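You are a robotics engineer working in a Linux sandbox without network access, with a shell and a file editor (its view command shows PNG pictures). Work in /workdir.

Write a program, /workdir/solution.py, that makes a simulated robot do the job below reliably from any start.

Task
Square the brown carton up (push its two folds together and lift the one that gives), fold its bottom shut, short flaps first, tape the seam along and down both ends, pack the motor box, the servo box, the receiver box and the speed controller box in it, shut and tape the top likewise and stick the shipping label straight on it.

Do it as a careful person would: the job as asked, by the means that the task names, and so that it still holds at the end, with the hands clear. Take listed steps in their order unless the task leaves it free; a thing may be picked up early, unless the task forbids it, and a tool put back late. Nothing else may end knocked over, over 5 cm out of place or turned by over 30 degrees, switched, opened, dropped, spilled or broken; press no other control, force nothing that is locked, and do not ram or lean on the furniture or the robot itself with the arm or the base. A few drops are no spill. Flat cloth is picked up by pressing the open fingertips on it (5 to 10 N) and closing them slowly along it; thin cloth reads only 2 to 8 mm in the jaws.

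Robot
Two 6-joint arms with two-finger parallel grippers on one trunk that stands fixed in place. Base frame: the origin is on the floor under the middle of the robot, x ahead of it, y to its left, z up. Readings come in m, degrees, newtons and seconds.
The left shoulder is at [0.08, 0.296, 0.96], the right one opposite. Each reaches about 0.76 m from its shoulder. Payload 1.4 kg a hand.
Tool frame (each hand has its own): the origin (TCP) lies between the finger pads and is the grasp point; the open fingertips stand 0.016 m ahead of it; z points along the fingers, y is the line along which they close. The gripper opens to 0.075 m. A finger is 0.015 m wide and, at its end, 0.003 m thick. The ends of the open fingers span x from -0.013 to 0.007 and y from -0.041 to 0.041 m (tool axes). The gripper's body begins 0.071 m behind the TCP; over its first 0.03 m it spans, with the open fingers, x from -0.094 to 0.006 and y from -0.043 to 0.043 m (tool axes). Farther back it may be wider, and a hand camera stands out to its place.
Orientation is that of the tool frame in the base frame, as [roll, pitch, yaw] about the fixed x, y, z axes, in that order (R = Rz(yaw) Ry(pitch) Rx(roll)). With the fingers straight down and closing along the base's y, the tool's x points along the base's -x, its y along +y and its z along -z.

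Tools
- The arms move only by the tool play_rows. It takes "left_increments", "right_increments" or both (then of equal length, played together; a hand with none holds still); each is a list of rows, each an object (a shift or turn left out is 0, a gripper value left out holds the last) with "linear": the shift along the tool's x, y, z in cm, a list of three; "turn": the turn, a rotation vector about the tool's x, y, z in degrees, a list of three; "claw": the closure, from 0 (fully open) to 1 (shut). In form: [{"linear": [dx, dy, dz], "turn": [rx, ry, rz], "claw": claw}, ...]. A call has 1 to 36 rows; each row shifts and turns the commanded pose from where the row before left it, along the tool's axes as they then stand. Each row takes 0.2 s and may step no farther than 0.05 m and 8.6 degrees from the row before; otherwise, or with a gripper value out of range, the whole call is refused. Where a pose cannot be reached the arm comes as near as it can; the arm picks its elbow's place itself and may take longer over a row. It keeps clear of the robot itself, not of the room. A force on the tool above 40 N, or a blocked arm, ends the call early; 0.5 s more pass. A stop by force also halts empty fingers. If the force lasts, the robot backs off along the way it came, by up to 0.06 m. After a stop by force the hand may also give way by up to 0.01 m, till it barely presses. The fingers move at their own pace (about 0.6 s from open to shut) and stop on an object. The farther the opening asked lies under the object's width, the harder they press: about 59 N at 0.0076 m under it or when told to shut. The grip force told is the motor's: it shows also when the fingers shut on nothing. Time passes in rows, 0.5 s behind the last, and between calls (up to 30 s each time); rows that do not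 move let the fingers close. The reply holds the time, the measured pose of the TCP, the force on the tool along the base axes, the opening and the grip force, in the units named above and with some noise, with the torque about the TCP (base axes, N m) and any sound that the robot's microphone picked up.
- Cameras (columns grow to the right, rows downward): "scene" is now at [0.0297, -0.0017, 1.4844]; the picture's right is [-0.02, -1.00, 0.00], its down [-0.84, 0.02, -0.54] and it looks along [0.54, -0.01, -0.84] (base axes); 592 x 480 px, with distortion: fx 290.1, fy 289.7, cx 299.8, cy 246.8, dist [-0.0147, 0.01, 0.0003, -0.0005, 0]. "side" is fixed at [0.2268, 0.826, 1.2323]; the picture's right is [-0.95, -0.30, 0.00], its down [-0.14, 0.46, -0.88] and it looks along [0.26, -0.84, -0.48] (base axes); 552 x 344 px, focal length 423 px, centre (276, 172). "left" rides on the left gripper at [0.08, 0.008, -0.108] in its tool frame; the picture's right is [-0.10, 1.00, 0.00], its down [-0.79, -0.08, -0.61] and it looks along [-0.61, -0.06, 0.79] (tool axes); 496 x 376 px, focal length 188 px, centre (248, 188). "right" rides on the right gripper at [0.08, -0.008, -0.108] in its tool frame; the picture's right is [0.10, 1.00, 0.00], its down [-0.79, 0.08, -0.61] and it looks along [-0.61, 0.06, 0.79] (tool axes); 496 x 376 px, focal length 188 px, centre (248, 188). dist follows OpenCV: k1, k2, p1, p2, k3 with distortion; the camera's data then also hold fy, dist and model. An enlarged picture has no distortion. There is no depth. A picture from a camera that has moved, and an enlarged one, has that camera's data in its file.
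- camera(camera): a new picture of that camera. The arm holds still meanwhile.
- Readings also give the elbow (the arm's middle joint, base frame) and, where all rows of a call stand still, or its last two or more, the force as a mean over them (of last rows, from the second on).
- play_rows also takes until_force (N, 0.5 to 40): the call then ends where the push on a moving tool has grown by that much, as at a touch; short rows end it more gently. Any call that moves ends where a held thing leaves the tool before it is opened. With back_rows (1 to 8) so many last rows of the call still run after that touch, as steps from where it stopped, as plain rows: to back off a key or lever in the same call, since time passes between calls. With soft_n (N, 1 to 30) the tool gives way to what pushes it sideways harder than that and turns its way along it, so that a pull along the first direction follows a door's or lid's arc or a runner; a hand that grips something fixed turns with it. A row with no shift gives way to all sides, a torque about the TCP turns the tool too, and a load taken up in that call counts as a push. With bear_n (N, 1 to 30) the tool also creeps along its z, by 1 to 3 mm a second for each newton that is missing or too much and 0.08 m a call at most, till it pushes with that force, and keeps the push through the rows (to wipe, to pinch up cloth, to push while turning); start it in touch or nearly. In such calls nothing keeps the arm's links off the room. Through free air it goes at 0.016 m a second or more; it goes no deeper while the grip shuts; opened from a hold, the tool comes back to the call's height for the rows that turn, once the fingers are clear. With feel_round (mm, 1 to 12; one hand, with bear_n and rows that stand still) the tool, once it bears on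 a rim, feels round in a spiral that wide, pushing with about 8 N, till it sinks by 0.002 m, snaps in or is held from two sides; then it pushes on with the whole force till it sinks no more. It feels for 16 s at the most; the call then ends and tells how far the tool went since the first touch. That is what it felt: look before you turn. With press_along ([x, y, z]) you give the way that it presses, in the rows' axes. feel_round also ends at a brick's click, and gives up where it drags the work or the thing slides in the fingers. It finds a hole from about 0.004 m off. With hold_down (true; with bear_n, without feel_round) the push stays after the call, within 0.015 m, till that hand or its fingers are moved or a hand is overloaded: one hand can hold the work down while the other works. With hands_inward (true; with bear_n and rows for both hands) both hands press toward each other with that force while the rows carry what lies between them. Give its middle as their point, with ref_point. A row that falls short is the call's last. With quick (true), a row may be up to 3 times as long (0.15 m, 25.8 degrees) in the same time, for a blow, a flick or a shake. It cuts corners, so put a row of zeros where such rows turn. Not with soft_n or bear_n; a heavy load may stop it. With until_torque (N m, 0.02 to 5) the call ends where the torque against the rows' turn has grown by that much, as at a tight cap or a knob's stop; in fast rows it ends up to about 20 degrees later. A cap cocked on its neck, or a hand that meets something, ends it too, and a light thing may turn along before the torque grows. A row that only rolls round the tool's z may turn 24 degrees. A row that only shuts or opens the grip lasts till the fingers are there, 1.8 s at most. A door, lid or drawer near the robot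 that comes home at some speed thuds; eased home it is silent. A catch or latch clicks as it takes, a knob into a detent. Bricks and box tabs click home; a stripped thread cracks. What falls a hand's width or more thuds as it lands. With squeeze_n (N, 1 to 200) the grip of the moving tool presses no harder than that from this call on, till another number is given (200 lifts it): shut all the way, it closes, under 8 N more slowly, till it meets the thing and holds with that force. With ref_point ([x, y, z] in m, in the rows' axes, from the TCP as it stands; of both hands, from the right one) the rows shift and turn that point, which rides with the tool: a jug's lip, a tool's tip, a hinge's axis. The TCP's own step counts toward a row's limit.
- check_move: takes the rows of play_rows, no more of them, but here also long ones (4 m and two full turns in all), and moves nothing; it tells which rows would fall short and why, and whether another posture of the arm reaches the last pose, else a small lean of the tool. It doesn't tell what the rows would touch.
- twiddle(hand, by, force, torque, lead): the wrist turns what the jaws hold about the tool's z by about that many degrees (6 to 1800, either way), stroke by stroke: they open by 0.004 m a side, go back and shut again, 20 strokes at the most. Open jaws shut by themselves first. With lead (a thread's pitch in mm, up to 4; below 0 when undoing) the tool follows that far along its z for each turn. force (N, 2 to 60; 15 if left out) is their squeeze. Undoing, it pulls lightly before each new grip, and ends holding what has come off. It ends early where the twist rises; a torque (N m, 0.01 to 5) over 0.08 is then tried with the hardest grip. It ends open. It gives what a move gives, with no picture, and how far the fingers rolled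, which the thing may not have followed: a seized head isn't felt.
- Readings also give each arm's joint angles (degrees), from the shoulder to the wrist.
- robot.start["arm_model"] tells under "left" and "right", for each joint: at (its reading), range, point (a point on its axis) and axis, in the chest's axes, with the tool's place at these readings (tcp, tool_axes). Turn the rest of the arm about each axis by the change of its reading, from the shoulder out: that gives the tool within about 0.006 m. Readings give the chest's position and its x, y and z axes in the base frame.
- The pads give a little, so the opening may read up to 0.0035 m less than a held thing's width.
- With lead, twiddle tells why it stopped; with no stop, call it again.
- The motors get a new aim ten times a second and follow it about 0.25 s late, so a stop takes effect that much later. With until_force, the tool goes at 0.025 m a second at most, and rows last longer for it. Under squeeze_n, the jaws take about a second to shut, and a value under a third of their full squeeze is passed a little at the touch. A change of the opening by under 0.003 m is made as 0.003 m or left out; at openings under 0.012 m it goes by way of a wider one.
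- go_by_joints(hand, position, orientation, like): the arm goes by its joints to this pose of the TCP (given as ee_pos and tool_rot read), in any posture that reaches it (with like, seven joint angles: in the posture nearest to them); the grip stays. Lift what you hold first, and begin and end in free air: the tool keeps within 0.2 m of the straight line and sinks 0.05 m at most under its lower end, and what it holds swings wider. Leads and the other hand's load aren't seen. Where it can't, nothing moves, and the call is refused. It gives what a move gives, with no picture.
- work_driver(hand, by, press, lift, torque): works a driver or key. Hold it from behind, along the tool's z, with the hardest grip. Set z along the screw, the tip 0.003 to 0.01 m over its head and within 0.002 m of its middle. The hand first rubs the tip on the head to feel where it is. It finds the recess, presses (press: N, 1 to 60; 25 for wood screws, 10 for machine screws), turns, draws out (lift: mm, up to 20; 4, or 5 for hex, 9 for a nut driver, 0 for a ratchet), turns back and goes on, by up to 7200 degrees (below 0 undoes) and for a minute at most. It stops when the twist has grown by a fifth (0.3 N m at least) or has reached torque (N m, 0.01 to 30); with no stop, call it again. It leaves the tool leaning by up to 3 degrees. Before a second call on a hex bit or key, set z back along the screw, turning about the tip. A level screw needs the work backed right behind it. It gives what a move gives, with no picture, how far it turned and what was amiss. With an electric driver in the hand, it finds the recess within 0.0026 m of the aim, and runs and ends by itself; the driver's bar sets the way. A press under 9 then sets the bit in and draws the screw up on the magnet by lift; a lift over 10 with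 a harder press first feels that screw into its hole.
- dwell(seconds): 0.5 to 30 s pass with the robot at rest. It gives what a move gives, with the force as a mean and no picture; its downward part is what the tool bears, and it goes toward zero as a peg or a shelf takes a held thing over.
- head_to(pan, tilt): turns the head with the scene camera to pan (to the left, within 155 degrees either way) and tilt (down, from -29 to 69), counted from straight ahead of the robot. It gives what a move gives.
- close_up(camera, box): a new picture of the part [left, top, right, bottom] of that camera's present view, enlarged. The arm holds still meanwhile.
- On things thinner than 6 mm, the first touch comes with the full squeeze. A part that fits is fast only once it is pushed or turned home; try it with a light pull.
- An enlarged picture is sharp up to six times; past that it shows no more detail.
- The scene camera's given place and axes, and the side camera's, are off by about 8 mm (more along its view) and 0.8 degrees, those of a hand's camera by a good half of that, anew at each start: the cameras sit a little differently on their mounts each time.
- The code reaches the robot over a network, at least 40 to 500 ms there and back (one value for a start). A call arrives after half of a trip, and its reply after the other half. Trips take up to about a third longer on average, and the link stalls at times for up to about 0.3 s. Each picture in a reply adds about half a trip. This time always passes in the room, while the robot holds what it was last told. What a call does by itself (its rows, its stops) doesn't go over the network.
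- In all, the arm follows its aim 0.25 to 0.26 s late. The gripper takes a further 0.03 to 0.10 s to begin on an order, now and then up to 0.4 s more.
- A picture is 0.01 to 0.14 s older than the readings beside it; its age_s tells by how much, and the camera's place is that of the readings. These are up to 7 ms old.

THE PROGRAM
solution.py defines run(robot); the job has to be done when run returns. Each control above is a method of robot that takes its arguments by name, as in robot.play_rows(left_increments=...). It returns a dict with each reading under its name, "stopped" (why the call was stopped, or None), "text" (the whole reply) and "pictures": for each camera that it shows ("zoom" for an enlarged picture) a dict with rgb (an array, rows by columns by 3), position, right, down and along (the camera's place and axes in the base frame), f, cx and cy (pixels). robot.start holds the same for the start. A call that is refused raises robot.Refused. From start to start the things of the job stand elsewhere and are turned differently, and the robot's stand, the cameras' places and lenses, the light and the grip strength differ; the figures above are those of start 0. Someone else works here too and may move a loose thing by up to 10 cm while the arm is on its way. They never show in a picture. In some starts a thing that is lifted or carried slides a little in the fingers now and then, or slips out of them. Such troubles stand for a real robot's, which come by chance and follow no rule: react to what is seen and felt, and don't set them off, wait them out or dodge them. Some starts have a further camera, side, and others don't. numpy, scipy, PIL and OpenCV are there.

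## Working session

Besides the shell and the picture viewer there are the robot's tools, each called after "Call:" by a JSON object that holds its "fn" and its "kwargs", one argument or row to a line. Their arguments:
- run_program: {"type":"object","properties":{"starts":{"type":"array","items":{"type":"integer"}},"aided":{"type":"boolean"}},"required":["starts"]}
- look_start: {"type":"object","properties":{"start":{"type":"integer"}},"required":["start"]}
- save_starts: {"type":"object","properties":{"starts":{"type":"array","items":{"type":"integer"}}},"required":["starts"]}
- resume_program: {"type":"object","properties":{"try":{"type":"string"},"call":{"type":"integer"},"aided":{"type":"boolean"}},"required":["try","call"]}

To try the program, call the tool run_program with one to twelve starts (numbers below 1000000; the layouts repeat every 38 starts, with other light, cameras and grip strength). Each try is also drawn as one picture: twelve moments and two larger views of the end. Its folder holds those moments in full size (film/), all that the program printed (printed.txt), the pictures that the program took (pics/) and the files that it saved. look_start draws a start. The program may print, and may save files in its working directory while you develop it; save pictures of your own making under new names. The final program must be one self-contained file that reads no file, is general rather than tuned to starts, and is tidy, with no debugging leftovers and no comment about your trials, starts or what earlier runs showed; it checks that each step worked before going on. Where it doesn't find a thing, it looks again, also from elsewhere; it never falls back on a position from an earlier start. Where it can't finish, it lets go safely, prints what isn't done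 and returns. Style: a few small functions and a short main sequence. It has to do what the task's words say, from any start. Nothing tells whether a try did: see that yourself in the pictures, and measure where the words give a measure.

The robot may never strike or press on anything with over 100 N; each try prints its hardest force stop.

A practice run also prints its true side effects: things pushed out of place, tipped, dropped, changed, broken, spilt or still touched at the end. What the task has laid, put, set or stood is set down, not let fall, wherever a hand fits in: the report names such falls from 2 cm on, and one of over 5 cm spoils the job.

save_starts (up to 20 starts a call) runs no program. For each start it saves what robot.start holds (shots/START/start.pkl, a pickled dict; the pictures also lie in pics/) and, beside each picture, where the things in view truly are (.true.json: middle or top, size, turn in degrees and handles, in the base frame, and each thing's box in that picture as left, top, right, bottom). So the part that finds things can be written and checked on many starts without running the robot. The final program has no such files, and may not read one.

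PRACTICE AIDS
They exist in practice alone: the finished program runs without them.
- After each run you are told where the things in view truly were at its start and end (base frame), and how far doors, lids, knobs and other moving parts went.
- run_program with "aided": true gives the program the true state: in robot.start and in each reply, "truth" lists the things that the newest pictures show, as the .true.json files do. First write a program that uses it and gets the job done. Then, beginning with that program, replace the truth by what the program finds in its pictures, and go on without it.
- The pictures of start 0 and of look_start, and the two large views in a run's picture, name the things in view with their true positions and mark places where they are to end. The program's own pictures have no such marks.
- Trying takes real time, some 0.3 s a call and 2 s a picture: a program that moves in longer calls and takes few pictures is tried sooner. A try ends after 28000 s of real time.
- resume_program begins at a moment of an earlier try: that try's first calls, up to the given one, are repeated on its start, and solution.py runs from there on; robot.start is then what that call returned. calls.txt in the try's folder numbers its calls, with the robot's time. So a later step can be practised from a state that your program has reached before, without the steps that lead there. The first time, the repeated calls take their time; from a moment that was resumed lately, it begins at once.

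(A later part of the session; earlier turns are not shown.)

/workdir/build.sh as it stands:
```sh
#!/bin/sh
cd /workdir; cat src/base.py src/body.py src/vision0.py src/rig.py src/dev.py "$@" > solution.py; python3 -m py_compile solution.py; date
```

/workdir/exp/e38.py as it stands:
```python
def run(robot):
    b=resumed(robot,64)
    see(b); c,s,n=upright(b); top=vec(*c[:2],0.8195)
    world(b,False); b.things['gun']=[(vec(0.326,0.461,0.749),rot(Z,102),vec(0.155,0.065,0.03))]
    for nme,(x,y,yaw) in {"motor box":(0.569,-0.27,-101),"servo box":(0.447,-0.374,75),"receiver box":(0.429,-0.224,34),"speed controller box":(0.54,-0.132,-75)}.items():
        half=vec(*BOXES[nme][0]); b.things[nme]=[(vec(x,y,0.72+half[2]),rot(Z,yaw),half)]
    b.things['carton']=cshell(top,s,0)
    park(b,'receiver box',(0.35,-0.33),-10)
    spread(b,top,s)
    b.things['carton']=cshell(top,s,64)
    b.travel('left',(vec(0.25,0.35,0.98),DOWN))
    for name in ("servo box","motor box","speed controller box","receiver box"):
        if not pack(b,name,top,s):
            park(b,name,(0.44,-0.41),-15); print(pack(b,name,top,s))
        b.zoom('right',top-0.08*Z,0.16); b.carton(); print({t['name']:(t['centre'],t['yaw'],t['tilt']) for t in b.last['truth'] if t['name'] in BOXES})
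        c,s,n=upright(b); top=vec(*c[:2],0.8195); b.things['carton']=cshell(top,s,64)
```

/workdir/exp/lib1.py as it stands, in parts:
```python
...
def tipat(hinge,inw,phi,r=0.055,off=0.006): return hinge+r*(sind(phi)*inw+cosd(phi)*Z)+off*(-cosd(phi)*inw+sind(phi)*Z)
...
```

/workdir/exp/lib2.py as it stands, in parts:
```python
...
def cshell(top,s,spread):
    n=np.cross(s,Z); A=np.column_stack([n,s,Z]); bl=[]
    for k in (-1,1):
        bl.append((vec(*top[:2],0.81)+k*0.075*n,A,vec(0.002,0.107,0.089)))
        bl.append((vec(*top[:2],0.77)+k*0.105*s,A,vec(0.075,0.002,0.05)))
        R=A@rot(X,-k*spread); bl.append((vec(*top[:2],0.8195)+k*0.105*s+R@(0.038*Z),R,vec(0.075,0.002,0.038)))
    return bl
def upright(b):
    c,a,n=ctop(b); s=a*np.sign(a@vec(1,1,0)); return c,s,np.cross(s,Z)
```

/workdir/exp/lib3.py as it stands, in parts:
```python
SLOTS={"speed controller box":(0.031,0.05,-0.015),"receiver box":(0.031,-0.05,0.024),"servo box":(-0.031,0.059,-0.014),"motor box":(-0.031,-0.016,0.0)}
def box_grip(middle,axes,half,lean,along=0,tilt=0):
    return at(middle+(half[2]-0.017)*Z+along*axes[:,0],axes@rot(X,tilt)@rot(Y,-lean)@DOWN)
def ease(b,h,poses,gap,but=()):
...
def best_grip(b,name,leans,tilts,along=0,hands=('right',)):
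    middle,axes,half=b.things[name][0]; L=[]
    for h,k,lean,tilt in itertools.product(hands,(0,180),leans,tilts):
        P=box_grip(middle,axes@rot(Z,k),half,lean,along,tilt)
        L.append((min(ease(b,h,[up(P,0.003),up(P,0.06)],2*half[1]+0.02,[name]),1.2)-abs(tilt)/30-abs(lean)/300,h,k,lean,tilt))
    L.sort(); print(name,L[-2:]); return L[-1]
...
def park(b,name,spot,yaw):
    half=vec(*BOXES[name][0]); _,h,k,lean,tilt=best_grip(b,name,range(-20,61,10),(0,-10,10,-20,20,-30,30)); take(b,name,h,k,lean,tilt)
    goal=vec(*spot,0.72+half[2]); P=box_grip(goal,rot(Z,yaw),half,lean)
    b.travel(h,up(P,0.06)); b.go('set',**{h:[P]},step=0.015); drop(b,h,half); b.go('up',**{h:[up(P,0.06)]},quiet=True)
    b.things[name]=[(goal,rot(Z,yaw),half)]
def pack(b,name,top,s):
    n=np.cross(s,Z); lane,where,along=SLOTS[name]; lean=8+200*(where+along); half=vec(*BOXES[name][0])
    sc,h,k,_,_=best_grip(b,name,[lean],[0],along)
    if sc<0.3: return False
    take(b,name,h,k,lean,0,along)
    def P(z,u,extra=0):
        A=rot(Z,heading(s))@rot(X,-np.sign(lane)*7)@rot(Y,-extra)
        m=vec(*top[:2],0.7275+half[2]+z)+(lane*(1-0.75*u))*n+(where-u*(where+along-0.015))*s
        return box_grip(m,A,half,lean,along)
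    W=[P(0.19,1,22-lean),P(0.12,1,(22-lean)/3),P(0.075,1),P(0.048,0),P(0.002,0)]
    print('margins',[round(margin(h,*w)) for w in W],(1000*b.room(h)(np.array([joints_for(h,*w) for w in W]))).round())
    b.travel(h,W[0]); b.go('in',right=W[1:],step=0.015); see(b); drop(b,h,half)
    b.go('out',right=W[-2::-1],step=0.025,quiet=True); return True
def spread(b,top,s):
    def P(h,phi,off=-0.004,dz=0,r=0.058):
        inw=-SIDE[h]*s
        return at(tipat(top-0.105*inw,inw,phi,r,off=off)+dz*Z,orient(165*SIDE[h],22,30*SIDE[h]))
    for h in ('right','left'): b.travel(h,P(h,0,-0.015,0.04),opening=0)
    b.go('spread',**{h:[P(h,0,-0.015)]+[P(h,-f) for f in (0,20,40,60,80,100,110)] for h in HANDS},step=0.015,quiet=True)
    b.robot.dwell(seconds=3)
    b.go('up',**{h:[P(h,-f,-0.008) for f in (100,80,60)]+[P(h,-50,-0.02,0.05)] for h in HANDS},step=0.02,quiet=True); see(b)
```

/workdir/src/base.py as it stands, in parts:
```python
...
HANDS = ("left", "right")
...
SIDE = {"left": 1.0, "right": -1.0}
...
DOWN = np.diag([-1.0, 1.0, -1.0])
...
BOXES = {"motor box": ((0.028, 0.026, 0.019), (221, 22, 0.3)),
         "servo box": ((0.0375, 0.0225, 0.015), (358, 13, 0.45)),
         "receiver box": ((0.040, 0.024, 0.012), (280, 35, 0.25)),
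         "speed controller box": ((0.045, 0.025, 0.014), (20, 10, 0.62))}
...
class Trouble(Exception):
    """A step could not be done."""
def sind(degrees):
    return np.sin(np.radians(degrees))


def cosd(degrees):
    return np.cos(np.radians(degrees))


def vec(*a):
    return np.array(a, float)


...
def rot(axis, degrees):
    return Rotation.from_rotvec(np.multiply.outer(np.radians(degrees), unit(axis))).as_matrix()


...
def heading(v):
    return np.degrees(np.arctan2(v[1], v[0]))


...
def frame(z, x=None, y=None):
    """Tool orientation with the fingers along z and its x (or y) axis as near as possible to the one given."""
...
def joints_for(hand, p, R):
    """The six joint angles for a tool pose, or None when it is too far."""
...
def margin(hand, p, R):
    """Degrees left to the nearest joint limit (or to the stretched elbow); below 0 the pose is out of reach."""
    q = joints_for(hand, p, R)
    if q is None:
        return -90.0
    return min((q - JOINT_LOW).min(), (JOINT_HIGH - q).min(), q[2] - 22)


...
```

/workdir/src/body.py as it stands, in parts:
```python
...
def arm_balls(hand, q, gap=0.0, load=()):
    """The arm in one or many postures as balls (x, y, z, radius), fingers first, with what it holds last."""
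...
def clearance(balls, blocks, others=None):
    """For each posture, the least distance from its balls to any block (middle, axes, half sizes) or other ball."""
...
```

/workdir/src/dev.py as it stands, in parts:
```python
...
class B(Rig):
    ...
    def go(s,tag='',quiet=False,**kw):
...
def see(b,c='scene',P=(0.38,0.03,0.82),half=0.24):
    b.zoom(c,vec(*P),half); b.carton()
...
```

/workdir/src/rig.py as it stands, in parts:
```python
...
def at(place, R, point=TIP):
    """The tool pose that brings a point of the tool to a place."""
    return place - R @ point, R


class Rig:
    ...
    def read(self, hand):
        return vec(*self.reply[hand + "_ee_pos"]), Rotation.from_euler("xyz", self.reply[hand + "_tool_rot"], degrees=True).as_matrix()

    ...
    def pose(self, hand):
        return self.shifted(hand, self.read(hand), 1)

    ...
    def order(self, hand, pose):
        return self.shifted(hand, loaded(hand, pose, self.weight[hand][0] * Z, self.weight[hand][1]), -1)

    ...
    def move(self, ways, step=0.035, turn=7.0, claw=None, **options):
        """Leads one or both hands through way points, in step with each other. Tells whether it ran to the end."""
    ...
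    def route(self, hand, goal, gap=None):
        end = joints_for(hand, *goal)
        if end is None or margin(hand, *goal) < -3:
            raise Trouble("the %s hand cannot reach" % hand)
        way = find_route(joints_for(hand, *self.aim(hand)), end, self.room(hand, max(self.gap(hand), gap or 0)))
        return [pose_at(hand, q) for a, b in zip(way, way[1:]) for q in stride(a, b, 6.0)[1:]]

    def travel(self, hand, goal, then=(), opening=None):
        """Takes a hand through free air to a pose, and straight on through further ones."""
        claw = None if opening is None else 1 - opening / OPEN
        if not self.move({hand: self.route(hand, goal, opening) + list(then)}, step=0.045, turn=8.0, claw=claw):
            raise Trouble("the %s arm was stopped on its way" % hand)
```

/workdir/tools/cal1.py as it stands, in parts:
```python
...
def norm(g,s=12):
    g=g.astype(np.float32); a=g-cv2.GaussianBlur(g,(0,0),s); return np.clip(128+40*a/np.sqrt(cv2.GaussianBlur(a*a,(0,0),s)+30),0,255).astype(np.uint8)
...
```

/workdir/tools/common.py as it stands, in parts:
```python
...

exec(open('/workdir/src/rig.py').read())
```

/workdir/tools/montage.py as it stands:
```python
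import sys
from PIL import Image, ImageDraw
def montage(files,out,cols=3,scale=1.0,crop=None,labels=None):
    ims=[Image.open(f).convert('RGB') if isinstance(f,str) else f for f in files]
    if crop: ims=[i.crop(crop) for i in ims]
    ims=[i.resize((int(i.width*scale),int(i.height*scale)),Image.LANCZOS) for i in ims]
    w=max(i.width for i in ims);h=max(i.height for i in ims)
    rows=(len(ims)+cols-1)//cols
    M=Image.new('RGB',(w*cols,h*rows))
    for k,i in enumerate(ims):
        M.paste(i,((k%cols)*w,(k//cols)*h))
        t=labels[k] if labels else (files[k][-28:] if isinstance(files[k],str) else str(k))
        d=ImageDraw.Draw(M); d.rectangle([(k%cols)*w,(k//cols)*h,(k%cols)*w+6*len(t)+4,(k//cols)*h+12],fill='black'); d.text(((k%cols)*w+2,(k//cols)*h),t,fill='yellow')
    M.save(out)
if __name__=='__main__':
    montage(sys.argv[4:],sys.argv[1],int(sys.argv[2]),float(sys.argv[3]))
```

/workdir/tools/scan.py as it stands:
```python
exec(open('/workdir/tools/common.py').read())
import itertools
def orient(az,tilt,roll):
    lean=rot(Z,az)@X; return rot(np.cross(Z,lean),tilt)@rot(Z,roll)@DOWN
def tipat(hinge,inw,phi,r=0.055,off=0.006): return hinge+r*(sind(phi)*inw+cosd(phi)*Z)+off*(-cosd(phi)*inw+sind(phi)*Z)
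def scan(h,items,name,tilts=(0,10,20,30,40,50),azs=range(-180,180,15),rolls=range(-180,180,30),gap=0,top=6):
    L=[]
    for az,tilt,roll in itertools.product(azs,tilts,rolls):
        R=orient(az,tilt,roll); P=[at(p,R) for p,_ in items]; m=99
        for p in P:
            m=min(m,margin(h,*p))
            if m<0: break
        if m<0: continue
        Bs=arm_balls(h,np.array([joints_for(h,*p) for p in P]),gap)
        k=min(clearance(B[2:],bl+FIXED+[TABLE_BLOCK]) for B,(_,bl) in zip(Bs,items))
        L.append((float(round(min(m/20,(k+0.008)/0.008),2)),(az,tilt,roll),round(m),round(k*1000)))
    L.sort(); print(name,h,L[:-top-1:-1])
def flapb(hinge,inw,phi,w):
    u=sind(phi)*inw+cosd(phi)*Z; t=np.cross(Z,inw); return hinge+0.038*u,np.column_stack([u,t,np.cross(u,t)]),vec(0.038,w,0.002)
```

```bash
cd /workdir; python3 tools/montage.py v/b.png 4 0.6 $(ls runs/067*/pics/*zoom.png | tail -8); grep -v '^down\|^gap\|np.float' runs/067*/printed.txt | cut -c1-300 | head -24
```

```text
   carton ([0.458, -0.042, 0.772], -91.0, 90) {'front B': 90.2, 'left B': 89.9, 'left wall': 87.6, 'right B': 89.9, 'right wall': 87.6}
receiver box [(1.1333333333333333, 'right', 0, 20, 0), (1.2, 'right', 0, 0, 0)]
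set r t=399.4 at [ 0.3483 -0.3309  0.7446] err [ 1.2 -1.4  1.6] rot [-0.4 -0.5  0.2] F [-1.3, -0.2, 2.3] gap 0.0454 
   carton ([0.451, -0.028, 0.772], -90.0, 90) {'front B': 90.2, 'left B': 89.9, 'left T': -64.6, 'left wall': 87.6, 'right B': 89.9, 'right T': -60.2, 'right wall': 87.6}
servo box [(1.1433333333333333, 'right', 0, 17.0, 0), (1.1433333333333333, 'right', 180, 17.0, 0)]
margins [21, 32, 39, 46, 54] [47. 34. 26.  5.  4.]
in r t=444.3 at [ 0.3527 -0.0071  0.7602] err [-0.1 -1.5  3.4] rot [-0.1 -0.2 -0. ] F [-0.9, -0.7, 10.1] gap 0.0426 
   carton ([0.451, -0.028, 0.772], -90.0, 90) {'front B': 90.2, 'left B': 89.8, 'left T': -64.6, 'left wall': 87.6, 'right B': 89.9, 'right T': -60.2, 'right wall': 87.6}
   carton ([0.451, -0.028, 0.772], -90.0, 90) {'back B': 90.0, 'front B': 90.2, 'left T': -64.5, 'left wall': 87.6, 'right T': -60.2, 'right wall': 87.6}
{'motor box': ([0.569, -0.27, 0.739], -101.0, 0), 'servo box': ([0.348, 0.012, 0.742], -92.0, 0), 'receiver box': ([0.353, -0.332, 0.732], -9.0, 0), 'speed controller box': ([0.54, -0.132, 0.734], -75.0, 0)}
margins [19, 22, 24, 35, 43] [42. 30. 29.  7.  6.]
in r t=471.9 at [ 0.3401 -0.0623  0.7802] err [ -5.1 -10.9  14.1] rot [-2.4  0.5 -0.2] F [-1.4, -2.0, 29.0] gap 0.0501 
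   carton ([0.45, -0.03, 0.772], -91.0, 90) {'back B': 90.0, 'front B': 90.2, 'left B': 89.9, 'right B': 89.9, 'right T': -60.0, 'right wall': 87.6}
   carton ([0.443, -0.033, 0.773], -92.0, 90) {'back B': 89.9, 'front B': 90.2, 'left T': -64.3, 'left wall': 87.6, 'right T': -59.9, 'right wall': 87.6}
{'motor box': ([0.34, -0.058, 0.759], -92.0, 34), 'servo box': ([0.344, 0.012, 0.742], -94.0, 0), 'receiver box': ([0.353, -0.332, 0.732], -9.0, 0), 'speed controller box': ([0.54, -0.132, 0.734], -75.0, 0)}
    ['right hand out of reach, approached as far as the arm can: row 14 (row 14: joint 4 at its end (1 is at the shoulder); short by 0.011 m and 2.0 degrees)']
    STOP None [('right', array([ 0.4463, -0.4018,  0.8047]), array([-15.,  69.,  43.,  87.,  90.,   2.]), array([ 5.9, -1.7, -1.9]))]
Traceback (most recent call last):
  File "solution.py", line 644, in run
    park(b,name,(0.44,-0.41),-15); print(pack(b,name,top,s))
```

View /workdir/v/b.png

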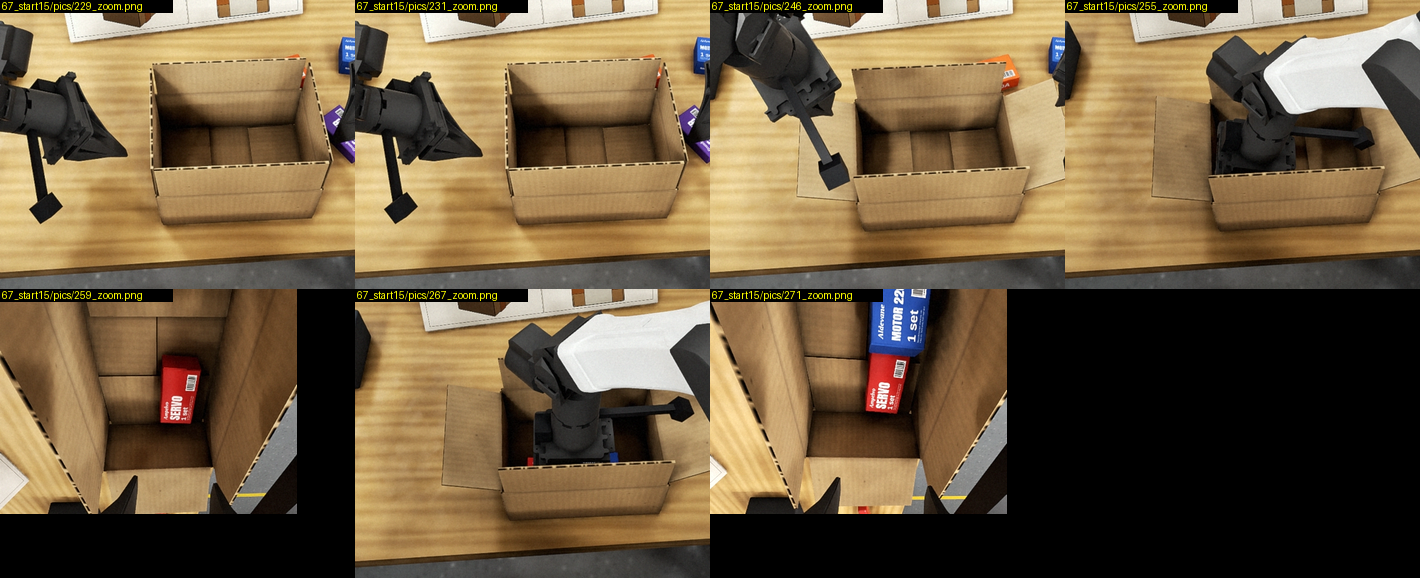

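```bash
cd /workdir; python3 - <<'EOF'
s=open('/workdir/exp/lib3.py').read()
s=s.replace("best_grip(b,name,range(-20,61,10),","best_grip(b,name,range(0,61,10),")
open('/workdir/exp/lib3.py','w').write(s)
s=open('/workdir/exp/e38.py').read()
s=s.replace("""    b.things['carton']=cshell(top,s,64)
    b.travel""","""    c,s,n=upright(b); top=vec(*c[:2],0.8195); b.things['carton']=cshell(top,s,62)
    b.travel""").replace('("servo box","motor box","speed controller box","receiver box")','("receiver box","motor box","speed controller box","servo box")').replace("(0.44,-0.41),-15","(0.36,-0.32),-5")
open('/workdir/exp/e38.py','w').write(s)
EOF
./build.sh exp/lib1.py exp/lib2.py exp/lib3.py exp/e38.py
```

```text
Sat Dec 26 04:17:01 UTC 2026
```

Call:
{"fn": "resume_program", "kwargs": {
  "try": "runs/064_start15",
  "call": 181,
  "aided": true
}}

```text
start 15: the program crashed; ended at 472 s after 39 calls; force stops 1, the hardest at 47 N; side effects: none; picture: runs/068_start15/film.png
truly, at the start (base frame, m): brown carton middle [0.373, 0.127, 0.722], turned -94.0 degrees; motor box middle [0.569, -0.27, 0.739], turned -101.0 degrees; brown carton inside top [0.328, 0.13, 0.798], turned -94.0 degrees; servo box middle [0.447, -0.374, 0.735], turned 75.0 degrees; receiver box middle [0.429, -0.224, 0.732], turned 34.0 degrees; speed controller box middle [0.54, -0.132, 0.734], turned -75.0 degrees; shipping label middle [0.555, 0.377, 0.795], turned -91.0 degrees; brown carton left wall middle [0.375, 0.157, 0.728], turned to 2.0 degrees (shut 90.0, open 0.0); brown carton left bottom flap middle [0.29, 0.162, 0.728], turned to 0.0 degrees (shut 90.0, open 0.0); brown carton front bottom flap middle [0.284, 0.133, 0.722], turned to 0.0 degrees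 (shut 90.0, open 0.0); brown carton left top flap middle [0.46, 0.152, 0.728], turned to 0.0 degrees (shut 90.0, open 0.0); brown carton front top flap middle [0.462, 0.122, 0.722], turned to 0.0 degrees (shut 90.0, open 0.0); brown carton back wall middle [0.364, -0.022, 0.731], turned to 178.0 degrees (shut 90.0, open 0.0); brown carton back bottom flap middle [0.275, -0.017, 0.731], turned to 0.0 degrees (shut 90.0, open 0.0); brown carton back top flap middle [0.452, -0.028, 0.731], turned to 0.0 degrees (shut 90.0, open 0.0); brown carton right wall middle [0.362, -0.053, 0.724], turned to 2.0 degrees (shut 90.0, open 0.0)
truly, at the end (base frame, m): brown carton middle [0.451, 0.008, 0.772], turned -85.0 degrees; motor box middle [0.344, -0.008, 0.744], turned -87.0 degrees; brown carton inside top [0.375, 0.002, 0.728], turned -85.0 degrees; receiver box middle [0.352, -0.326, 0.732], turned -10.0 degrees; speed controller box middle [0.54, -0.132, 0.734], turned -75.0 degrees; shipping label middle [0.555, 0.377, 0.795], turned -91.0 degrees; brown carton back top flap middle [0.298, -0.01, 0.861], turned to -0.1 degrees (shut 90.0, open 0.0); brown carton front top flap middle [0.452, 0.009, 0.861], turned to -1.2 degrees (shut 90.0, open 0.0); brown carton left top flap middle [0.364, 0.123, 0.853], turned to -26.8 degrees (shut 90.0, open 0.0); brown carton right top flap middle [0.387, -0.133, 0.847], turned to -43.1 degrees (shut 90.0, open 0.0); brown carton back wall middle [0.298, -0.01, 0.772], turned to 92.4 degrees (shut 90.0, open 0.0); brown carton left wall middle [0.366, 0.106, 0.772], turned to 87.6 degrees (shut 90.0, open 0.0); brown carton right wall middle [0.383, -0.107, 0.772], turned to 87.6 degrees (shut 90.0, open 0.0); brown carton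 back bottom flap middle [0.337, -0.007, 0.722], turned to 90.0 degrees (shut 90.0, open 0.0); brown carton front bottom flap middle [0.413, 0.005, 0.722], turned to 90.1 degrees (shut 90.0, open 0.0); brown carton left bottom flap middle [0.371, 0.068, 0.725], turned to 89.8 degrees (shut 90.0, open 0.0)
truly, parts that move: brown carton left wall turns from 90 (shut) to 0 (open) degrees: 2 at the start, 2 to 87.6 on the way, 87.6 at the end; brown carton left bottom flap turns from 90 (shut) to 0 (open) degrees: 0 at the start, 0 to 89.9 on the way, 89.8 at the end; brown carton front bottom flap turns from 90 (shut) to 0 (open) degrees: 0 at the start, 0 to 90.2 on the way, 90.1 at the end; brown carton left top flap turns from 90 (shut) to 0 (open) degrees: 0 at the start, -27.1 to 1.5 on the way, -26.8 at the end; brown carton front top flap turns from 90 (shut) to 0 (open) degrees: 0 at the start, -1.2 to 0.5 on the way, -1.2 at the end; brown carton back wall turns from 90 (shut) to 0 (open) degrees: 178 at the start, 92.4 to 178 on the way, 92.4 at the end; brown carton back bottom flap turns from 90 (shut) to 0 (open) degrees: 0 at the start, 0 to 90 on the way, 90 at the end; brown carton back top flap turns from 90 (shut) to 0 (open) degrees: 0 at the start, -0.1 to 1.3 on the way, -0.1 at the end
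ht', 180, 4.8, 0)]
down r t=453.2 at [ 0.5585 -0.293   0.7539] err [ -9.7 -18.8  -2.8] rot [-2.8  1.1 -0.7] F [-11.5, -0.3, 2.6] gap 0.0742 
gap 0.0503
margins [11, 14, 17, 29, 37] [42. 30. 29.  7.  6.]
in r t=465.7 at [ 0.3535 -0.036   0.7619] err [ -6.9 -16.   -4.2] rot [-3.   1.1 -0.9] F [-2.3, -1.0, 14.8] gap 0.0503 
   carton ([0.456, 0.009, 0.772], -85.0, 90) {'back B': 90.0, 'front B': 90.1, 'left B': 89.8, 'left wall': 87.6, 'right B': 89.7, 'right T': -43.1, 'right wall': 87.6}
   carton ([0.451, 0.008, 0.772], -85.0, 90) {'back B': 90.0, 'front B': 90.1, 'left T': -26.8, 'left wall': 87.6, 'right T': -43.1, 'right wall': 87.6}
{'motor box': ([0.344, -0.008, 0.744], -87.0, 4), 'servo box': ([0.447, -0.374, 0.735], 75.0, 0), 'receiver box': ([0.352, -0.326, 0.732], -10.0, 0), 'speed controller box': ([0.54, -0.132, 0.734], -75.0, 0)}
speed controller box [(np.float64(-9.926033192132916), 'right', 180, 15.0, 0), (np.float64(-5.910734335943721), 'right', 0, 15.0, 0)]
speed controller box [(0.7666666666666667, 'right', 0, 30, 10), (0.8, 'right', 0, 20, 10)]
Traceback (most recent call last):
  File "solution.py", line 644, in run
    park(b,name,(0.36,-0.32),-5); print(pack(b,name,top,s))
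    ~~~~^^^^^^^^^^^^^^^^^^^^^^^^
  File "solution.py", line 606, in park
    half=vec(*BOXES[name][0]); _,h,k,lean,tilt=best_grip(b,name,range(0,61,10),(0,-10,10,-20,20,-30,30)); take(b,name,h,k,lean,tilt)
                                                                                                          ~~~~^^^^^^^^^^^^^^^^^^^^^^
  File "solution.py", line 599, in take
    b.travel(h,up(P,0.06),opening=min(0.075,2*half[1]+0.022)); b.go('down',**{h:[P]},step=0.015); b.grip(h,0); print('gap',b.gap(h))
    ~~~~~~~~^^^^^^^^^^^^^^^^^^^^^^^^^^^^^^^^^^^^^^^^^^^^^^^^^
  File "solution.py", line 387, in travel
    if not self.move({hand: self.route(hand, goal, opening) + list(then)}, step=0.045, turn=8.0, claw=claw):
                            ~~~~~~~~~~^^^^^^^^^^^^^^^^^^^^^
  File "solution.py", line 381, in route
    way = find_route(joints_for(hand, *self.aim(hand)), end, self.room(hand, max(self.gap(hand), gap or 0)))
  File "solution.py", line 191, in find_route
    raise Trouble("no free way for the arm")
<run_path>.Trouble: no free way for the arm
```

```bash
cd /workdir; python3 tools/montage.py v/b.png 4 0.6 $(ls runs/068*/pics/*zoom.png | tail -8); grep  '^in\|^margins\|^{' runs/068*/printed.txt | cut -c1-300 | head -24; tail -1 runs/068*/calls.txt
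```

```text
margins [32, 35, 36, 43, 50] [42. 39. 24. 10. -6.]
in r t=441.3 at [ 0.4234 -0.0307  0.7471] err [ 6.8 -7.3 -5.1] rot [-0.6 -2.1 -1.1] F [-3.0, -5.6, 9.5] gap 0.0 
{'motor box': ([0.569, -0.27, 0.739], -101.0, 0), 'servo box': ([0.447, -0.374, 0.735], 75.0, 0), 'receiver box': ([0.352, -0.326, 0.732], -10.0, 0), 'speed controller box': ([0.54, -0.132, 0.734], -75.0, 0)}
margins [11, 14, 17, 29, 37] [42. 30. 29.  7.  6.]
in r t=465.7 at [ 0.3535 -0.036   0.7619] err [ -6.9 -16.   -4.2] rot [-3.   1.1 -0.9] F [-2.3, -1.0, 14.8] gap 0.0503 
{'motor box': ([0.344, -0.008, 0.744], -87.0, 4), 'servo box': ([0.447, -0.374, 0.735], 75.0, 0), 'receiver box': ([0.352, -0.326, 0.732], -10.0, 0), 'speed controller box': ([0.54, -0.132, 0.734], -75.0, 0)}
220 471.7 s close_up
```

View /workdir/v/b.png

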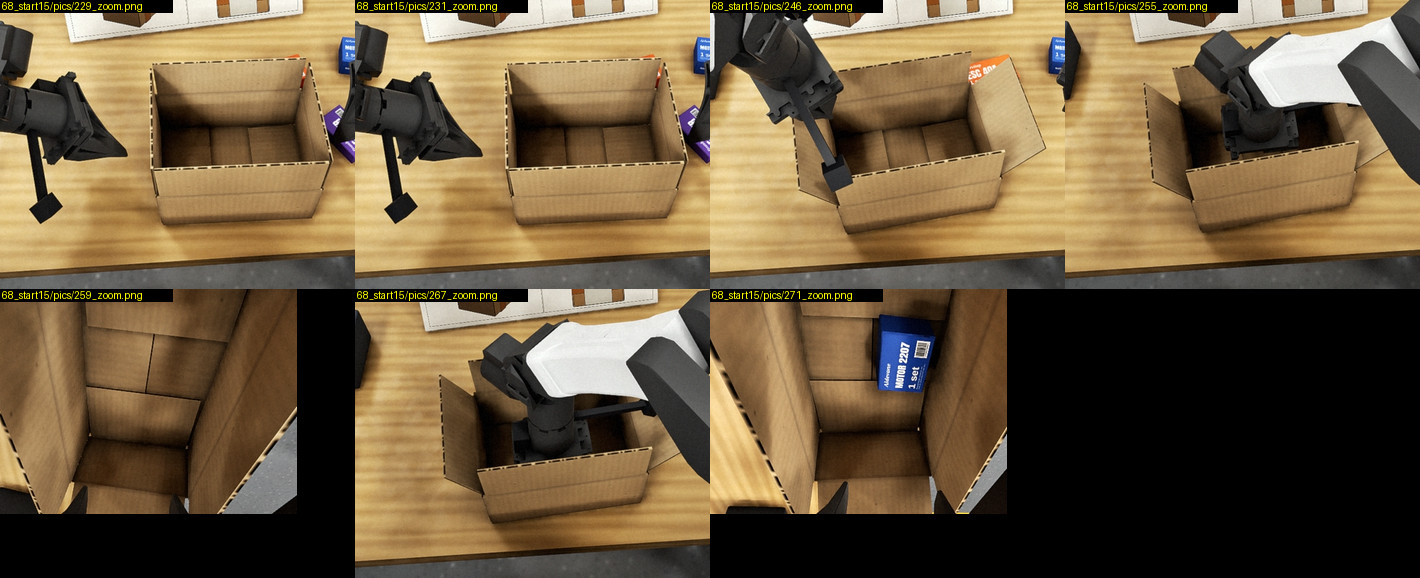

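```bash
cd /workdir; head -14 runs/068*/printed.txt | cut -c1-330
```

```text
   carton ([0.458, -0.042, 0.772], -91.0, 90) {'front B': 90.2, 'left B': 89.9, 'left wall': 87.6, 'right B': 89.9, 'right wall': 87.6}
receiver box [(1.1333333333333333, 'right', 0, 20, 0), (1.2, 'right', 0, 0, 0)]
down r t=391.3 at [ 0.4267 -0.2279  0.745 ] err [ 0.2 -2.2  2. ] rot [-0.1 -0.6 -0.1] F [1.3, 0.1, 0.1] gap 0.0702 
gap 0.0454
set r t=399.4 at [ 0.348  -0.3312  0.7447] err [ 0.9 -1.7  1.7] rot [-0.4 -0.4  0.2] F [-2.2, 0.2, 2.0] gap 0.0454 
    ['stopped in row 10 (right hand): the force on the tool passed its limit at 47 N (the readings are from after the stop); the commanded pose is now the measured one']
    STOP stopped in row 10 (right hand): the force on the tool passed its limit at 47 N (the readings are from after the stop); the commanded pose is now the measured one [('left', array([0.3796, 0.0855, 0.8838]), array([ 29.,  12., 116.,  27.,  92.,  59.]), array([-1.4, -0.1,  0.2])), ('right', array([ 0.3743, -0.1511,  0.9054]
spread l t=413.3 at [0.3796 0.0855 0.8838] err [  3.4 -31.8  66.4] rot [-4.3 -0.9 -0.6] F [-1.4, -0.1, 0.2] gap 0.0 STOP
spread r t=413.3 at [ 0.3743 -0.1511  0.9054] err [ 4.6 53.3 88. ] rot [11.7 -2.2  2.9] F [0.2, 0.1, 5.0] gap 0.0 STOP
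   carton ([0.46, 0.015, 0.772], -83.0, 90) {'front B': 90.2, 'left B': 89.9, 'left T': -27.1, 'left wall': 87.6, 'right B': 89.9, 'right T': -43.2, 'right wall': 87.6}
receiver box [(np.float64(-5.703273083073685), 'right', 180, 2.8, 0), (1.1906666666666665, 'right', 0, 2.8, 0)]
down r t=428.7 at [ 0.3563 -0.3481  0.7572] err [-13.6 -14.6  14.4] rot [-1.8  2.2 -0.3] F [-1.4, -2.3, 28.9] gap 0.0696 
gap 0.0
margins [32, 35, 36, 43, 50] [42. 39. 24. 10. -6.]
```

```bash
cd /workdir; cat > tools/k15.py <<'EOF'
exec(open('/workdir/tools/scan.py').read())
exec(open('/workdir/exp/lib2.py').read()); exec(open('/workdir/exp/lib3.py').read())
for cx,cy in ((0.38,-0.04),(0.415,-0.04),(0.38,0.0),(0.415,0.0)):
  top=vec(cx,cy,0.8195); s=Y; n=X; print(cx,cy)
  for name,(lane,where,along) in SLOTS.items():
    half=vec(*BOXES[name][0]); out=[]
    for lean in range(-5,26,5):
        def P(z,u,extra=0):
            A=rot(Z,heading(s))@rot(X,-np.sign(lane)*7)@rot(Y,-extra)
            m=vec(*top[:2],0.7275+half[2]+z)+(lane*(1-0.75*u))*n+(where-u*(where+along-0.015))*s
            return box_grip(m,A,half,lean,along)
        W=[P(0.19,1,22-lean),P(0.12,1,(22-lean)/3),P(0.075,1),P(0.048,0),P(0.002,0)]
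        mg=min(margin('right',*w) for w in W)
        if mg<-5: continue
        B=arm_balls('right',np.array([joints_for('right',*w) for w in W]),2*half[1]+0.008)
        ks=[clearance(B[:,i:i+1],cshell(top,s,64)).min() for i in range(14,B.shape[1])]
        out.append('%d: m%d k%d(b%d)'%(lean,mg,1000*min(ks),14+np.argmin(ks)))
    print('  ',name[:5],' | '.join(out))
EOF
python3 tools/k15.py
```

```text
0.38 -0.04
   speed -5: m29 k-13(b22) | 0: m36 k-3(b22) | 5: m37 k2(b29) | 10: m37 k6(b29) | 15: m37 k9(b29) | 20: m36 k-4(b28) | 25: m36 k-18(b28)
   recei -5: m31 k-14(b29) | 0: m35 k-8(b29) | 5: m36 k-3(b29) | 10: m36 k-7(b28) | 15: m36 k-21(b28) | 20: m37 k-9(b28) | 25: m37 k-7(b28)
   servo -5: m14 k-16(b20) | 0: m20 k-6(b20) | 5: m21 k3(b20) | 10: m20 k9(b16) | 15: m20 k9(b16) | 20: m20 k3(b28) | 25: m20 k-9(b28)
   motor -5: m12 k4(b29) | 0: m18 k7(b29) | 5: m18 k9(b16) | 10: m18 k9(b28) | 15: m18 k-4(b28) | 20: m18 k-18(b28) | 25: m18 k-12(b28)
0.415 -0.04
   speed -5: m22 k-13(b22) | 0: m30 k-3(b22) | 5: m33 k1(b29) | 10: m33 k5(b29) | 15: m33 k8(b29) | 20: m33 k-4(b28) | 25: m32 k-18(b28)
   recei -5: m27 k-15(b29) | 0: m32 k-9(b29) | 5: m32 k-4(b29) | 10: m32 k-7(b28) | 15: m33 k-21(b28) | 20: m33 k-9(b28) | 25: m34 k-7(b28)
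   servo -5: m6 k-16(b20) | 0: m13 k-6(b20) | 5: m15 k3(b20) | 10: m15 k8(b29) | 15: m14 k9(b16) | 20: m14 k3(b28) | 25: m14 k-9(b28)
   motor -5: m4 k2(b29) | 0: m11 k5(b29) | 5: m12 k8(b29) | 10: m12 k9(b28) | 15: m12 k-4(b28) | 20: m12 k-18(b28) | 25: m12 k-12(b28)
0.38 0.0
   speed -5: m19 k-13(b22) | 0: m28 k-3(b22) | 5: m36 k3(b29) | 10: m35 k7(b29) | 15: m35 k9(b28) | 20: m35 k-4(b28) | 25: m34 k-18(b28)
   recei -5: m24 k-12(b29) | 0: m31 k-7(b29) | 5: m34 k-1(b29) | 10: m35 k-7(b28) | 15: m35 k-21(b28) | 20: m35 k-9(b28) | 25: m36 k-7(b28)
   servo -5: m5 k-16(b20) | 0: m13 k-6(b20) | 5: m19 k3(b20) | 10: m19 k9(b16) | 15: m18 k9(b16) | 20: m18 k3(b28) | 25: m18 k-9(b28)
   motor -5: m3 k7(b29) | 0: m12 k9(b29) | 5: m16 k9(b16) | 10: m16 k9(b28) | 15: m16 k-4(b28) | 20: m16 k-18(b28) | 25: m16 k-12(b28)
0.415 0.0
   speed 0: m17 k-3(b22) | 5: m29 k2(b29) | 10: m31 k6(b29) | 15: m31 k9(b28) | 20: m31 k-4(b28) | 25: m30 k-18(b28)
   recei -5: m18 k-13(b29) | 0: m26 k-8(b29) | 5: m30 k-2(b29) | 10: m30 k-7(b28) | 15: m31 k-21(b28) | 20: m31 k-9(b28) | 25: m32 k-7(b28)
   servo 0: m2 k-6(b20) | 5: m12 k3(b20) | 10: m12 k9(b16) | 15: m11 k9(b16) | 20: m11 k3(b28) | 25: m11 k-9(b28)
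   motor 0: m0 k7(b29) | 5: m9 k9(b16) | 10: m9 k9(b28) | 15: m9 k-4(b28) | 20: m9 k-18(b28) | 25: m9 k-12(b28)
```

```bash
cd /workdir; cat > tools/k15.py <<'EOF'
exec(open('/workdir/tools/scan.py').read())
exec(open('/workdir/exp/lib2.py').read()); exec(open('/workdir/exp/lib3.py').read())
def box_grip(middle,axes,half,lean,along=0,tilt=0):
    return at(middle+(half[2]-0.015)*Z+along*axes[:,0],axes@rot(X,tilt)@rot(Y,-lean)@DOWN)
SLOTS={"speed controller box":(-0.031,0.05,-0.015),"receiver box":(-0.031,-0.047,0.026),"servo box":(0.031,0.059,-0.016),"motor box":(0.031,-0.017,0.008)}
for cx,cy in ((0.38,0.0),(0.415,0.0)):
  top=vec(cx,cy,0.8195); s=Y; n=X; print(cx,cy)
  for name,(lane,where,along) in SLOTS.items():
    half=vec(*BOXES[name][0]); out=[]
    for lean in (0,4,8,12,16):
        def P(z,u,extra=0):
            A=rot(Z,heading(s))@rot(X,-9 if lane>0 else 5*(1-u))@rot(Y,-extra)
            m=vec(*top[:2],0.7275+half[2]+z)+(lane*(1-0.75*u)+0.008*u)*n+(where-u*(where+along-0.015))*s
            return box_grip(m,A,half,lean,along)
        W=[P(0.19,1,18-lean),P(0.12,1,(18-lean)/4),P(0.075,1),P(0.048,0),P(0.005,0)]
        mg=min(margin('right',*w) for w in W)
        if mg<-5: continue
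        B=arm_balls('right',np.array([joints_for('right',*w) for w in W]),2*half[1]+0.008)
        ks=[clearance(B[:,i:i+1],cshell(top,s,64)).min() for i in range(14,B.shape[1])]
        out.append('%d: m%d k%d(b%d) f%d'%(lean,mg,1000*min(ks),14+np.argmin(ks),1000*clearance(B[:,:14],cshell(top,s,64)).min()))
    print('  ',name[:5],' | '.join(out))
EOF
python3 tools/k15.py
```

```text
0.38 0.0
   speed 0: m20 k1(b20) f2 | 4: m22 k6(b16) f2 | 8: m22 k6(b16) f2 | 12: m22 k5(b16) f2 | 16: m21 k5(b16) f2
   recei 0: m20 k5(b16) f3 | 4: m21 k6(b16) f3 | 8: m21 k4(b28) f3 | 12: m22 k-6(b28) f3 | 16: m22 k-16(b28) f3
   servo 0: m29 k-2(b22) f0 | 4: m32 k5(b22) f6 | 8: m31 k12(b22) f6 | 12: m31 k13(b14) f6 | 16: m31 k13(b14) f6
   motor 0: m27 k13(b14) f3 | 4: m29 k13(b14) f3 | 8: m29 k13(b14) f3 | 12: m29 k10(b28) f3 | 16: m29 k0(b28) f3
0.415 0.0
   speed 0: m13 k1(b20) f2 | 4: m16 k6(b16) f2 | 8: m16 k6(b16) f2 | 12: m16 k5(b16) f2 | 16: m15 k5(b16) f2
   recei 0: m13 k5(b16) f3 | 4: m15 k6(b16) f3 | 8: m15 k4(b28) f3 | 12: m16 k-6(b28) f3 | 16: m16 k-16(b28) f3
   servo 0: m16 k-2(b22) f0 | 4: m27 k5(b22) f6 | 8: m27 k12(b22) f6 | 12: m27 k13(b14) f6 | 16: m27 k13(b14) f6
   motor 0: m22 k12(b29) f3 | 4: m24 k13(b14) f3 | 8: m24 k13(b14) f3 | 12: m24 k10(b28) f3 | 16: m24 k0(b28) f3
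```

```bash
cd /workdir; python3 - <<'EOF'
s=open('/workdir/src/rig.py').read()
s=s.replace('''        if not self.move({hand: self.route(hand, goal, opening) + list(then)}, step=0.045, turn=8.0, claw=claw):
            raise Trouble("the %s arm was stopped on its way" % hand)''','''        way = self.route(hand, goal, opening) + list(then)
        if not self.move({hand: way}, step=0.045, turn=8.0, claw=claw):
            raise Trouble("the %s arm was stopped on its way" % hand)
        if np.linalg.norm(self.pose(hand)[0] - way[-1][0]) > 0.007:
            print("resync", hand, self.pose(hand)[0] - way[-1][0])
            self.sent[hand] = self.order(hand, self.pose(hand))
            self.move({hand: way[-1:]})''')
open('/workdir/src/rig.py','w').write(s)
s=open('/workdir/exp/lib3.py').read()
s=s.replace(s.split('\n')[0],'SLOTS={"receiver box":(-0.031,-0.047,0.026),"motor box":(0.031,-0.017,0.008),"speed controller box":(-0.031,0.05,-0.015),"servo box":(0.031,0.059,-0.016)}')
s=s.replace("half[2]-0.017","half[2]-0.015").replace("lean=8+200*(where+along)","lean=6+150*(where+along)")
s=s.replace("rot(X,-np.sign(lane)*7)","rot(X,-9 if lane>0 else 7*(1-u))").replace("(lane*(1-0.75*u))*n","(lane*(1-0.75*u)+0.008*u)*n").replace("W=[P(0.19,1,22-lean),P(0.12,1,(22-lean)/3),P(0.075,1),P(0.048,0),P(0.002,0)]","W=[P(0.19,1,18-lean),P(0.12,1,(18-lean)/4),P(0.075,1),P(0.048,0),P(0.004,0)]")
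i=s.index('def spread')
s=s[:i]+'''def short(h,top,s,phi,off=0.006,dz=0,lean=40,r=0.058):
    inw=-SIDE[h]*s
    return at(tipat(top-0.105*inw,inw,phi,r,off=off)+dz*Z,frame(-Z*cosd(lean)+inw*sind(lean),x=-inw))
def spread(b,top,s):
    P=lambda h,*a,**k: short(h,top,s,*a,**k)
    for h in ('right','left'): b.travel(h,P(h,0,-0.035,0.03),opening=0.075)
    b.go('in',**{h:[P(h,0,-0.032)] for h in HANDS}); see(b)
    b.go('spread',**{h:[P(h,-f,o) for f,o in ((0,-0.022),(20,-0.014),(40,-0.008),(60,-0.005),(80,-0.005),(100,-0.005),(112,-0.005))] for h in HANDS},step=0.015); see(b)
    b.robot.dwell(seconds=3)
    b.go('up',**{h:[P(h,-f,-0.008) for f in (100,80,60)]+[P(h,-55,-0.04)] for h in HANDS},step=0.02,quiet=True); see(b)
'''
open('/workdir/exp/lib3.py','w').write(s)
s=open('/workdir/exp/e38.py').read()
s=s.replace("    spread(b,top,s)","    b.travel('right',(vec(0.3,-0.3,0.95),DOWN)); see(b); c,s,n=upright(b); top=vec(*c[:2],0.8195)\n    spread(b,top,s)")
open('/workdir/exp/e38.py','w').write(s)
EOF
./build.sh exp/lib1.py exp/lib2.py exp/lib3.py exp/e38.py
```

```text
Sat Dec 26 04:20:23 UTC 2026
```

Call:
{"fn": "resume_program", "kwargs": {
  "try": "runs/064_start15",
  "call": 181,
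  "aided": true
}}

```text
start 15: the program ran to its end; ended at 553 s after 74 calls; force stops 0; side effects: none; picture: runs/069_start15/film.png
truly, at the start (base frame, m): brown carton middle [0.373, 0.127, 0.722], turned -94.0 degrees; motor box middle [0.569, -0.27, 0.739], turned -101.0 degrees; brown carton inside top [0.328, 0.13, 0.798], turned -94.0 degrees; servo box middle [0.447, -0.374, 0.735], turned 75.0 degrees; receiver box middle [0.429, -0.224, 0.732], turned 34.0 degrees; speed controller box middle [0.54, -0.132, 0.734], turned -75.0 degrees; shipping label middle [0.555, 0.377, 0.795], turned -91.0 degrees; brown carton left wall middle [0.375, 0.157, 0.728], turned to 2.0 degrees (shut 90.0, open 0.0); brown carton left bottom flap middle [0.29, 0.162, 0.728], turned to 0.0 degrees (shut 90.0, open 0.0); brown carton front bottom flap middle [0.284, 0.133, 0.722], turned to 0.0 degrees (shut 90.0, open 0.0); brown carton left top flap middle [0.46, 0.152, 0.728], turned to 0.0 degrees (shut 90.0, open 0.0); brown carton front top flap middle [0.462, 0.122, 0.722], turned to 0.0 degrees (shut 90.0, open 0.0); brown carton back wall middle [0.364, -0.022, 0.731], turned to 178.0 degrees (shut 90.0, open 0.0); brown carton back bottom flap middle [0.275, -0.017, 0.731], turned to 0.0 degrees (shut 90.0, open 0.0); brown carton back top flap middle [0.452, -0.028, 0.731], turned to 0.0 degrees (shut 90.0, open 0.0); brown carton right wall middle [0.362, -0.053, 0.724], turned to 2.0 degrees (shut 90.0, open 0.0)
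truly, at the end (base frame, m): brown carton middle [0.441, -0.026, 0.772], turned -93.0 degrees; motor box middle [0.4, -0.04, 0.745], turned -95.0 degrees; brown carton inside top [0.364, -0.022, 0.728], turned -93.0 degrees; servo box middle [0.395, 0.031, 0.742], turned -94.0 degrees; receiver box middle [0.33, -0.069, 0.739], turned 87.0 degrees; speed controller box middle [0.336, 0.023, 0.741], turned -95.0 degrees; shipping label middle [0.555, 0.377, 0.795], turned -91.0 degrees; brown carton front top flap middle [0.44, -0.026, 0.861], turned to 1.4 degrees (shut 90.0, open 0.0); brown carton back top flap middle [0.288, -0.024, 0.861], turned to 1.0 degrees (shut 90.0, open 0.0); brown carton left top flap middle [0.37, 0.116, 0.836], turned to -63.5 degrees (shut 90.0, open 0.0); brown carton right top flap middle [0.358, -0.166, 0.837], turned to -62.3 degrees (shut 90.0, open 0.0); brown carton back wall middle [0.287, -0.024, 0.772], turned to 92.4 degrees (shut 90.0, open 0.0); brown carton left wall middle [0.37, 0.081, 0.772], turned to 87.6 degrees (shut 90.0, open 0.0); brown carton right wall middle [0.358, -0.132, 0.772], turned to 87.6 degrees (shut 90.0, open 0.0); brown carton front bottom flap middle [0.403, -0.024, 0.722], turned to 90.1 degrees (shut 90.0, open 0.0); brown carton back bottom flap middle [0.325, -0.026, 0.722], turned to 90.0 degrees (shut 90.0, open 0.0)
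truly, parts that move: brown carton left wall turns from 90 (shut) to 0 (open) degrees: 2 at the start, 2 to 87.6 on the way, 87.6 at the end; brown carton left bottom flap turns from 90 (shut) to 0 (open) degrees: 0 at the start, 0 to 89.9 on the way, 89.8 at the end; brown carton front bottom flap turns from 90 (shut) to 0 (open) degrees: 0 at the start, 0 to 90.2 on the way, 90.1 at the end; brown carton left top flap turns from 90 (shut) to 0 (open) degrees: 0 at the start, -110.2 to 1.5 on the way, -63.5 at the end; brown carton front top flap turns from 90 (shut) to 0 (open) degrees: 0 at the start, 0 to 1.5 on the way, 1.4 at the end; brown carton back wall turns from 90 (shut) to 0 (open) degrees: 178 at the start, 92.4 to 178 on the way, 92.4 at the end; brown carton back bottom flap turns from 90 (shut) to 0 (open) degrees: 0 at the start, 0 to 90 on the way, 90 at the end; brown carton back top flap turns from 90 (shut) to 0 (open) degrees: 0 at the start, 0 to 1.3 on the way, 1 at the end
 0.745], -94.0, 4), 'servo box': ([0.447, -0.374, 0.735], 75.0, 0), 'receiver box': ([0.335, -0.074, 0.739], 87.0, 0), 'speed controller box': ([0.54, -0.132, 0.734], -75.0, 0)}
speed controller box [(np.float64(-8.838343879676769), 'right', 180, 11.25, 0), (np.float64(-6.998436980863122), 'right', 0, 11.25, 0)]
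speed controller box [(0.8, 'right', 0, 20, 10), (0.8666666666666667, 'right', 180, 0, -10)]
down r t=488.3 at [ 0.5387 -0.1379  0.7513] err [ 0.6 -2.3  2.5] rot [-0.7 -0.9 -0.1] F [1.5, 0.5, 1.9] gap 0.0719 
gap 0.0504
set r t=499.5 at [ 0.3587 -0.3226  0.751 ] err [ 1.7 -2.9  2. ] rot [-0.5 -0.6 -0.1] F [-2.3, 1.3, 8.7] gap 0.0504 
speed controller box [(np.float64(-6.125057080908584), 'right', 180, 11.25, 0), (1.1624999999999999, 'right', 0, 11.25, 0)]
down r t=506.1 at [ 0.3399 -0.32    0.7491] err [ 0.9 -1.8  1. ] rot [-0.3 -0.6 -0. ] F [0.2, -0.6, 1.6] gap 0.0724 
gap 0.0481
margins [26, 35, 42, 41, 48] [51. 36. 26.  6.  6.]
in r t=518.1 at [ 0.3423 -0.0008  0.761 ] err [ 0.8 -0.8  1.5] rot [-0.3 -0.6  0.1] F [0.5, -0.9, 5.1] gap 0.0481 
   carton ([0.441, -0.027, 0.772], -93.0, 90) {'back B': 90.0, 'front B': 90.2, 'left B': 89.8, 'left T': -63.2, 'left wall': 87.6, 'right B': 89.9, 'right wall': 87.6}
True
   carton ([0.441, -0.027, 0.772], -93.0, 90) {'back B': 90.0, 'front B': 90.1, 'left T': -63.2, 'left wall': 87.6, 'right T': -62.3, 'right wall': 87.6}
{'motor box': ([0.399, -0.04, 0.745], -96.0, 4), 'servo box': ([0.447, -0.374, 0.735], 75.0, 0), 'receiver box': ([0.33, -0.07, 0.739], 87.0, 0), 'speed controller box': ([0.338, 0.023, 0.741], -93.0, 0)}
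servo box [(1.1584999999999999, 'right', 0, 12.45, 0), (1.1584999999999999, 'right', 180, 12.45, 0)]
down r t=533.0 at [ 0.4544 -0.3545  0.7525] err [ 1.7 -2.1  2.5] rot [-0.1 -0.4  0.3] F [-5.0, 1.3, 2.1] gap 0.067 
gap 0.043
margins [35, 45, 52, 53, 60] [40. 27. 27.  5.  4.]
in r t=548.0 at [0.3956 0.0149 0.779 ] err [ 1.   6.  17.7] rot [ 1.4 -0.9  0.5] F [-8.1, -0.2, 35.4] gap 0.0428 
   carton ([0.441, -0.026, 0.772], -93.0, 90) {'back B': 90.0, 'front B': 90.1, 'left B': 89.8, 'left T': -63.2, 'left wall': 87.6, 'right B': 89.8}
   carton ([0.441, -0.026, 0.772], -93.0, 90) {'back B': 90.0, 'front B': 90.1, 'left T': -63.5, 'left wall': 87.6, 'right T': -62.3, 'right wall': 87.6}
{'motor box': ([0.4, -0.04, 0.745], -95.0, 5), 'servo box': ([0.395, 0.031, 0.742], -94.0, 0), 'receiver box': ([0.33, -0.069, 0.739], 87.0, 0), 'speed controller box': ([0.336, 0.023, 0.741], -95.0, 0)}
```

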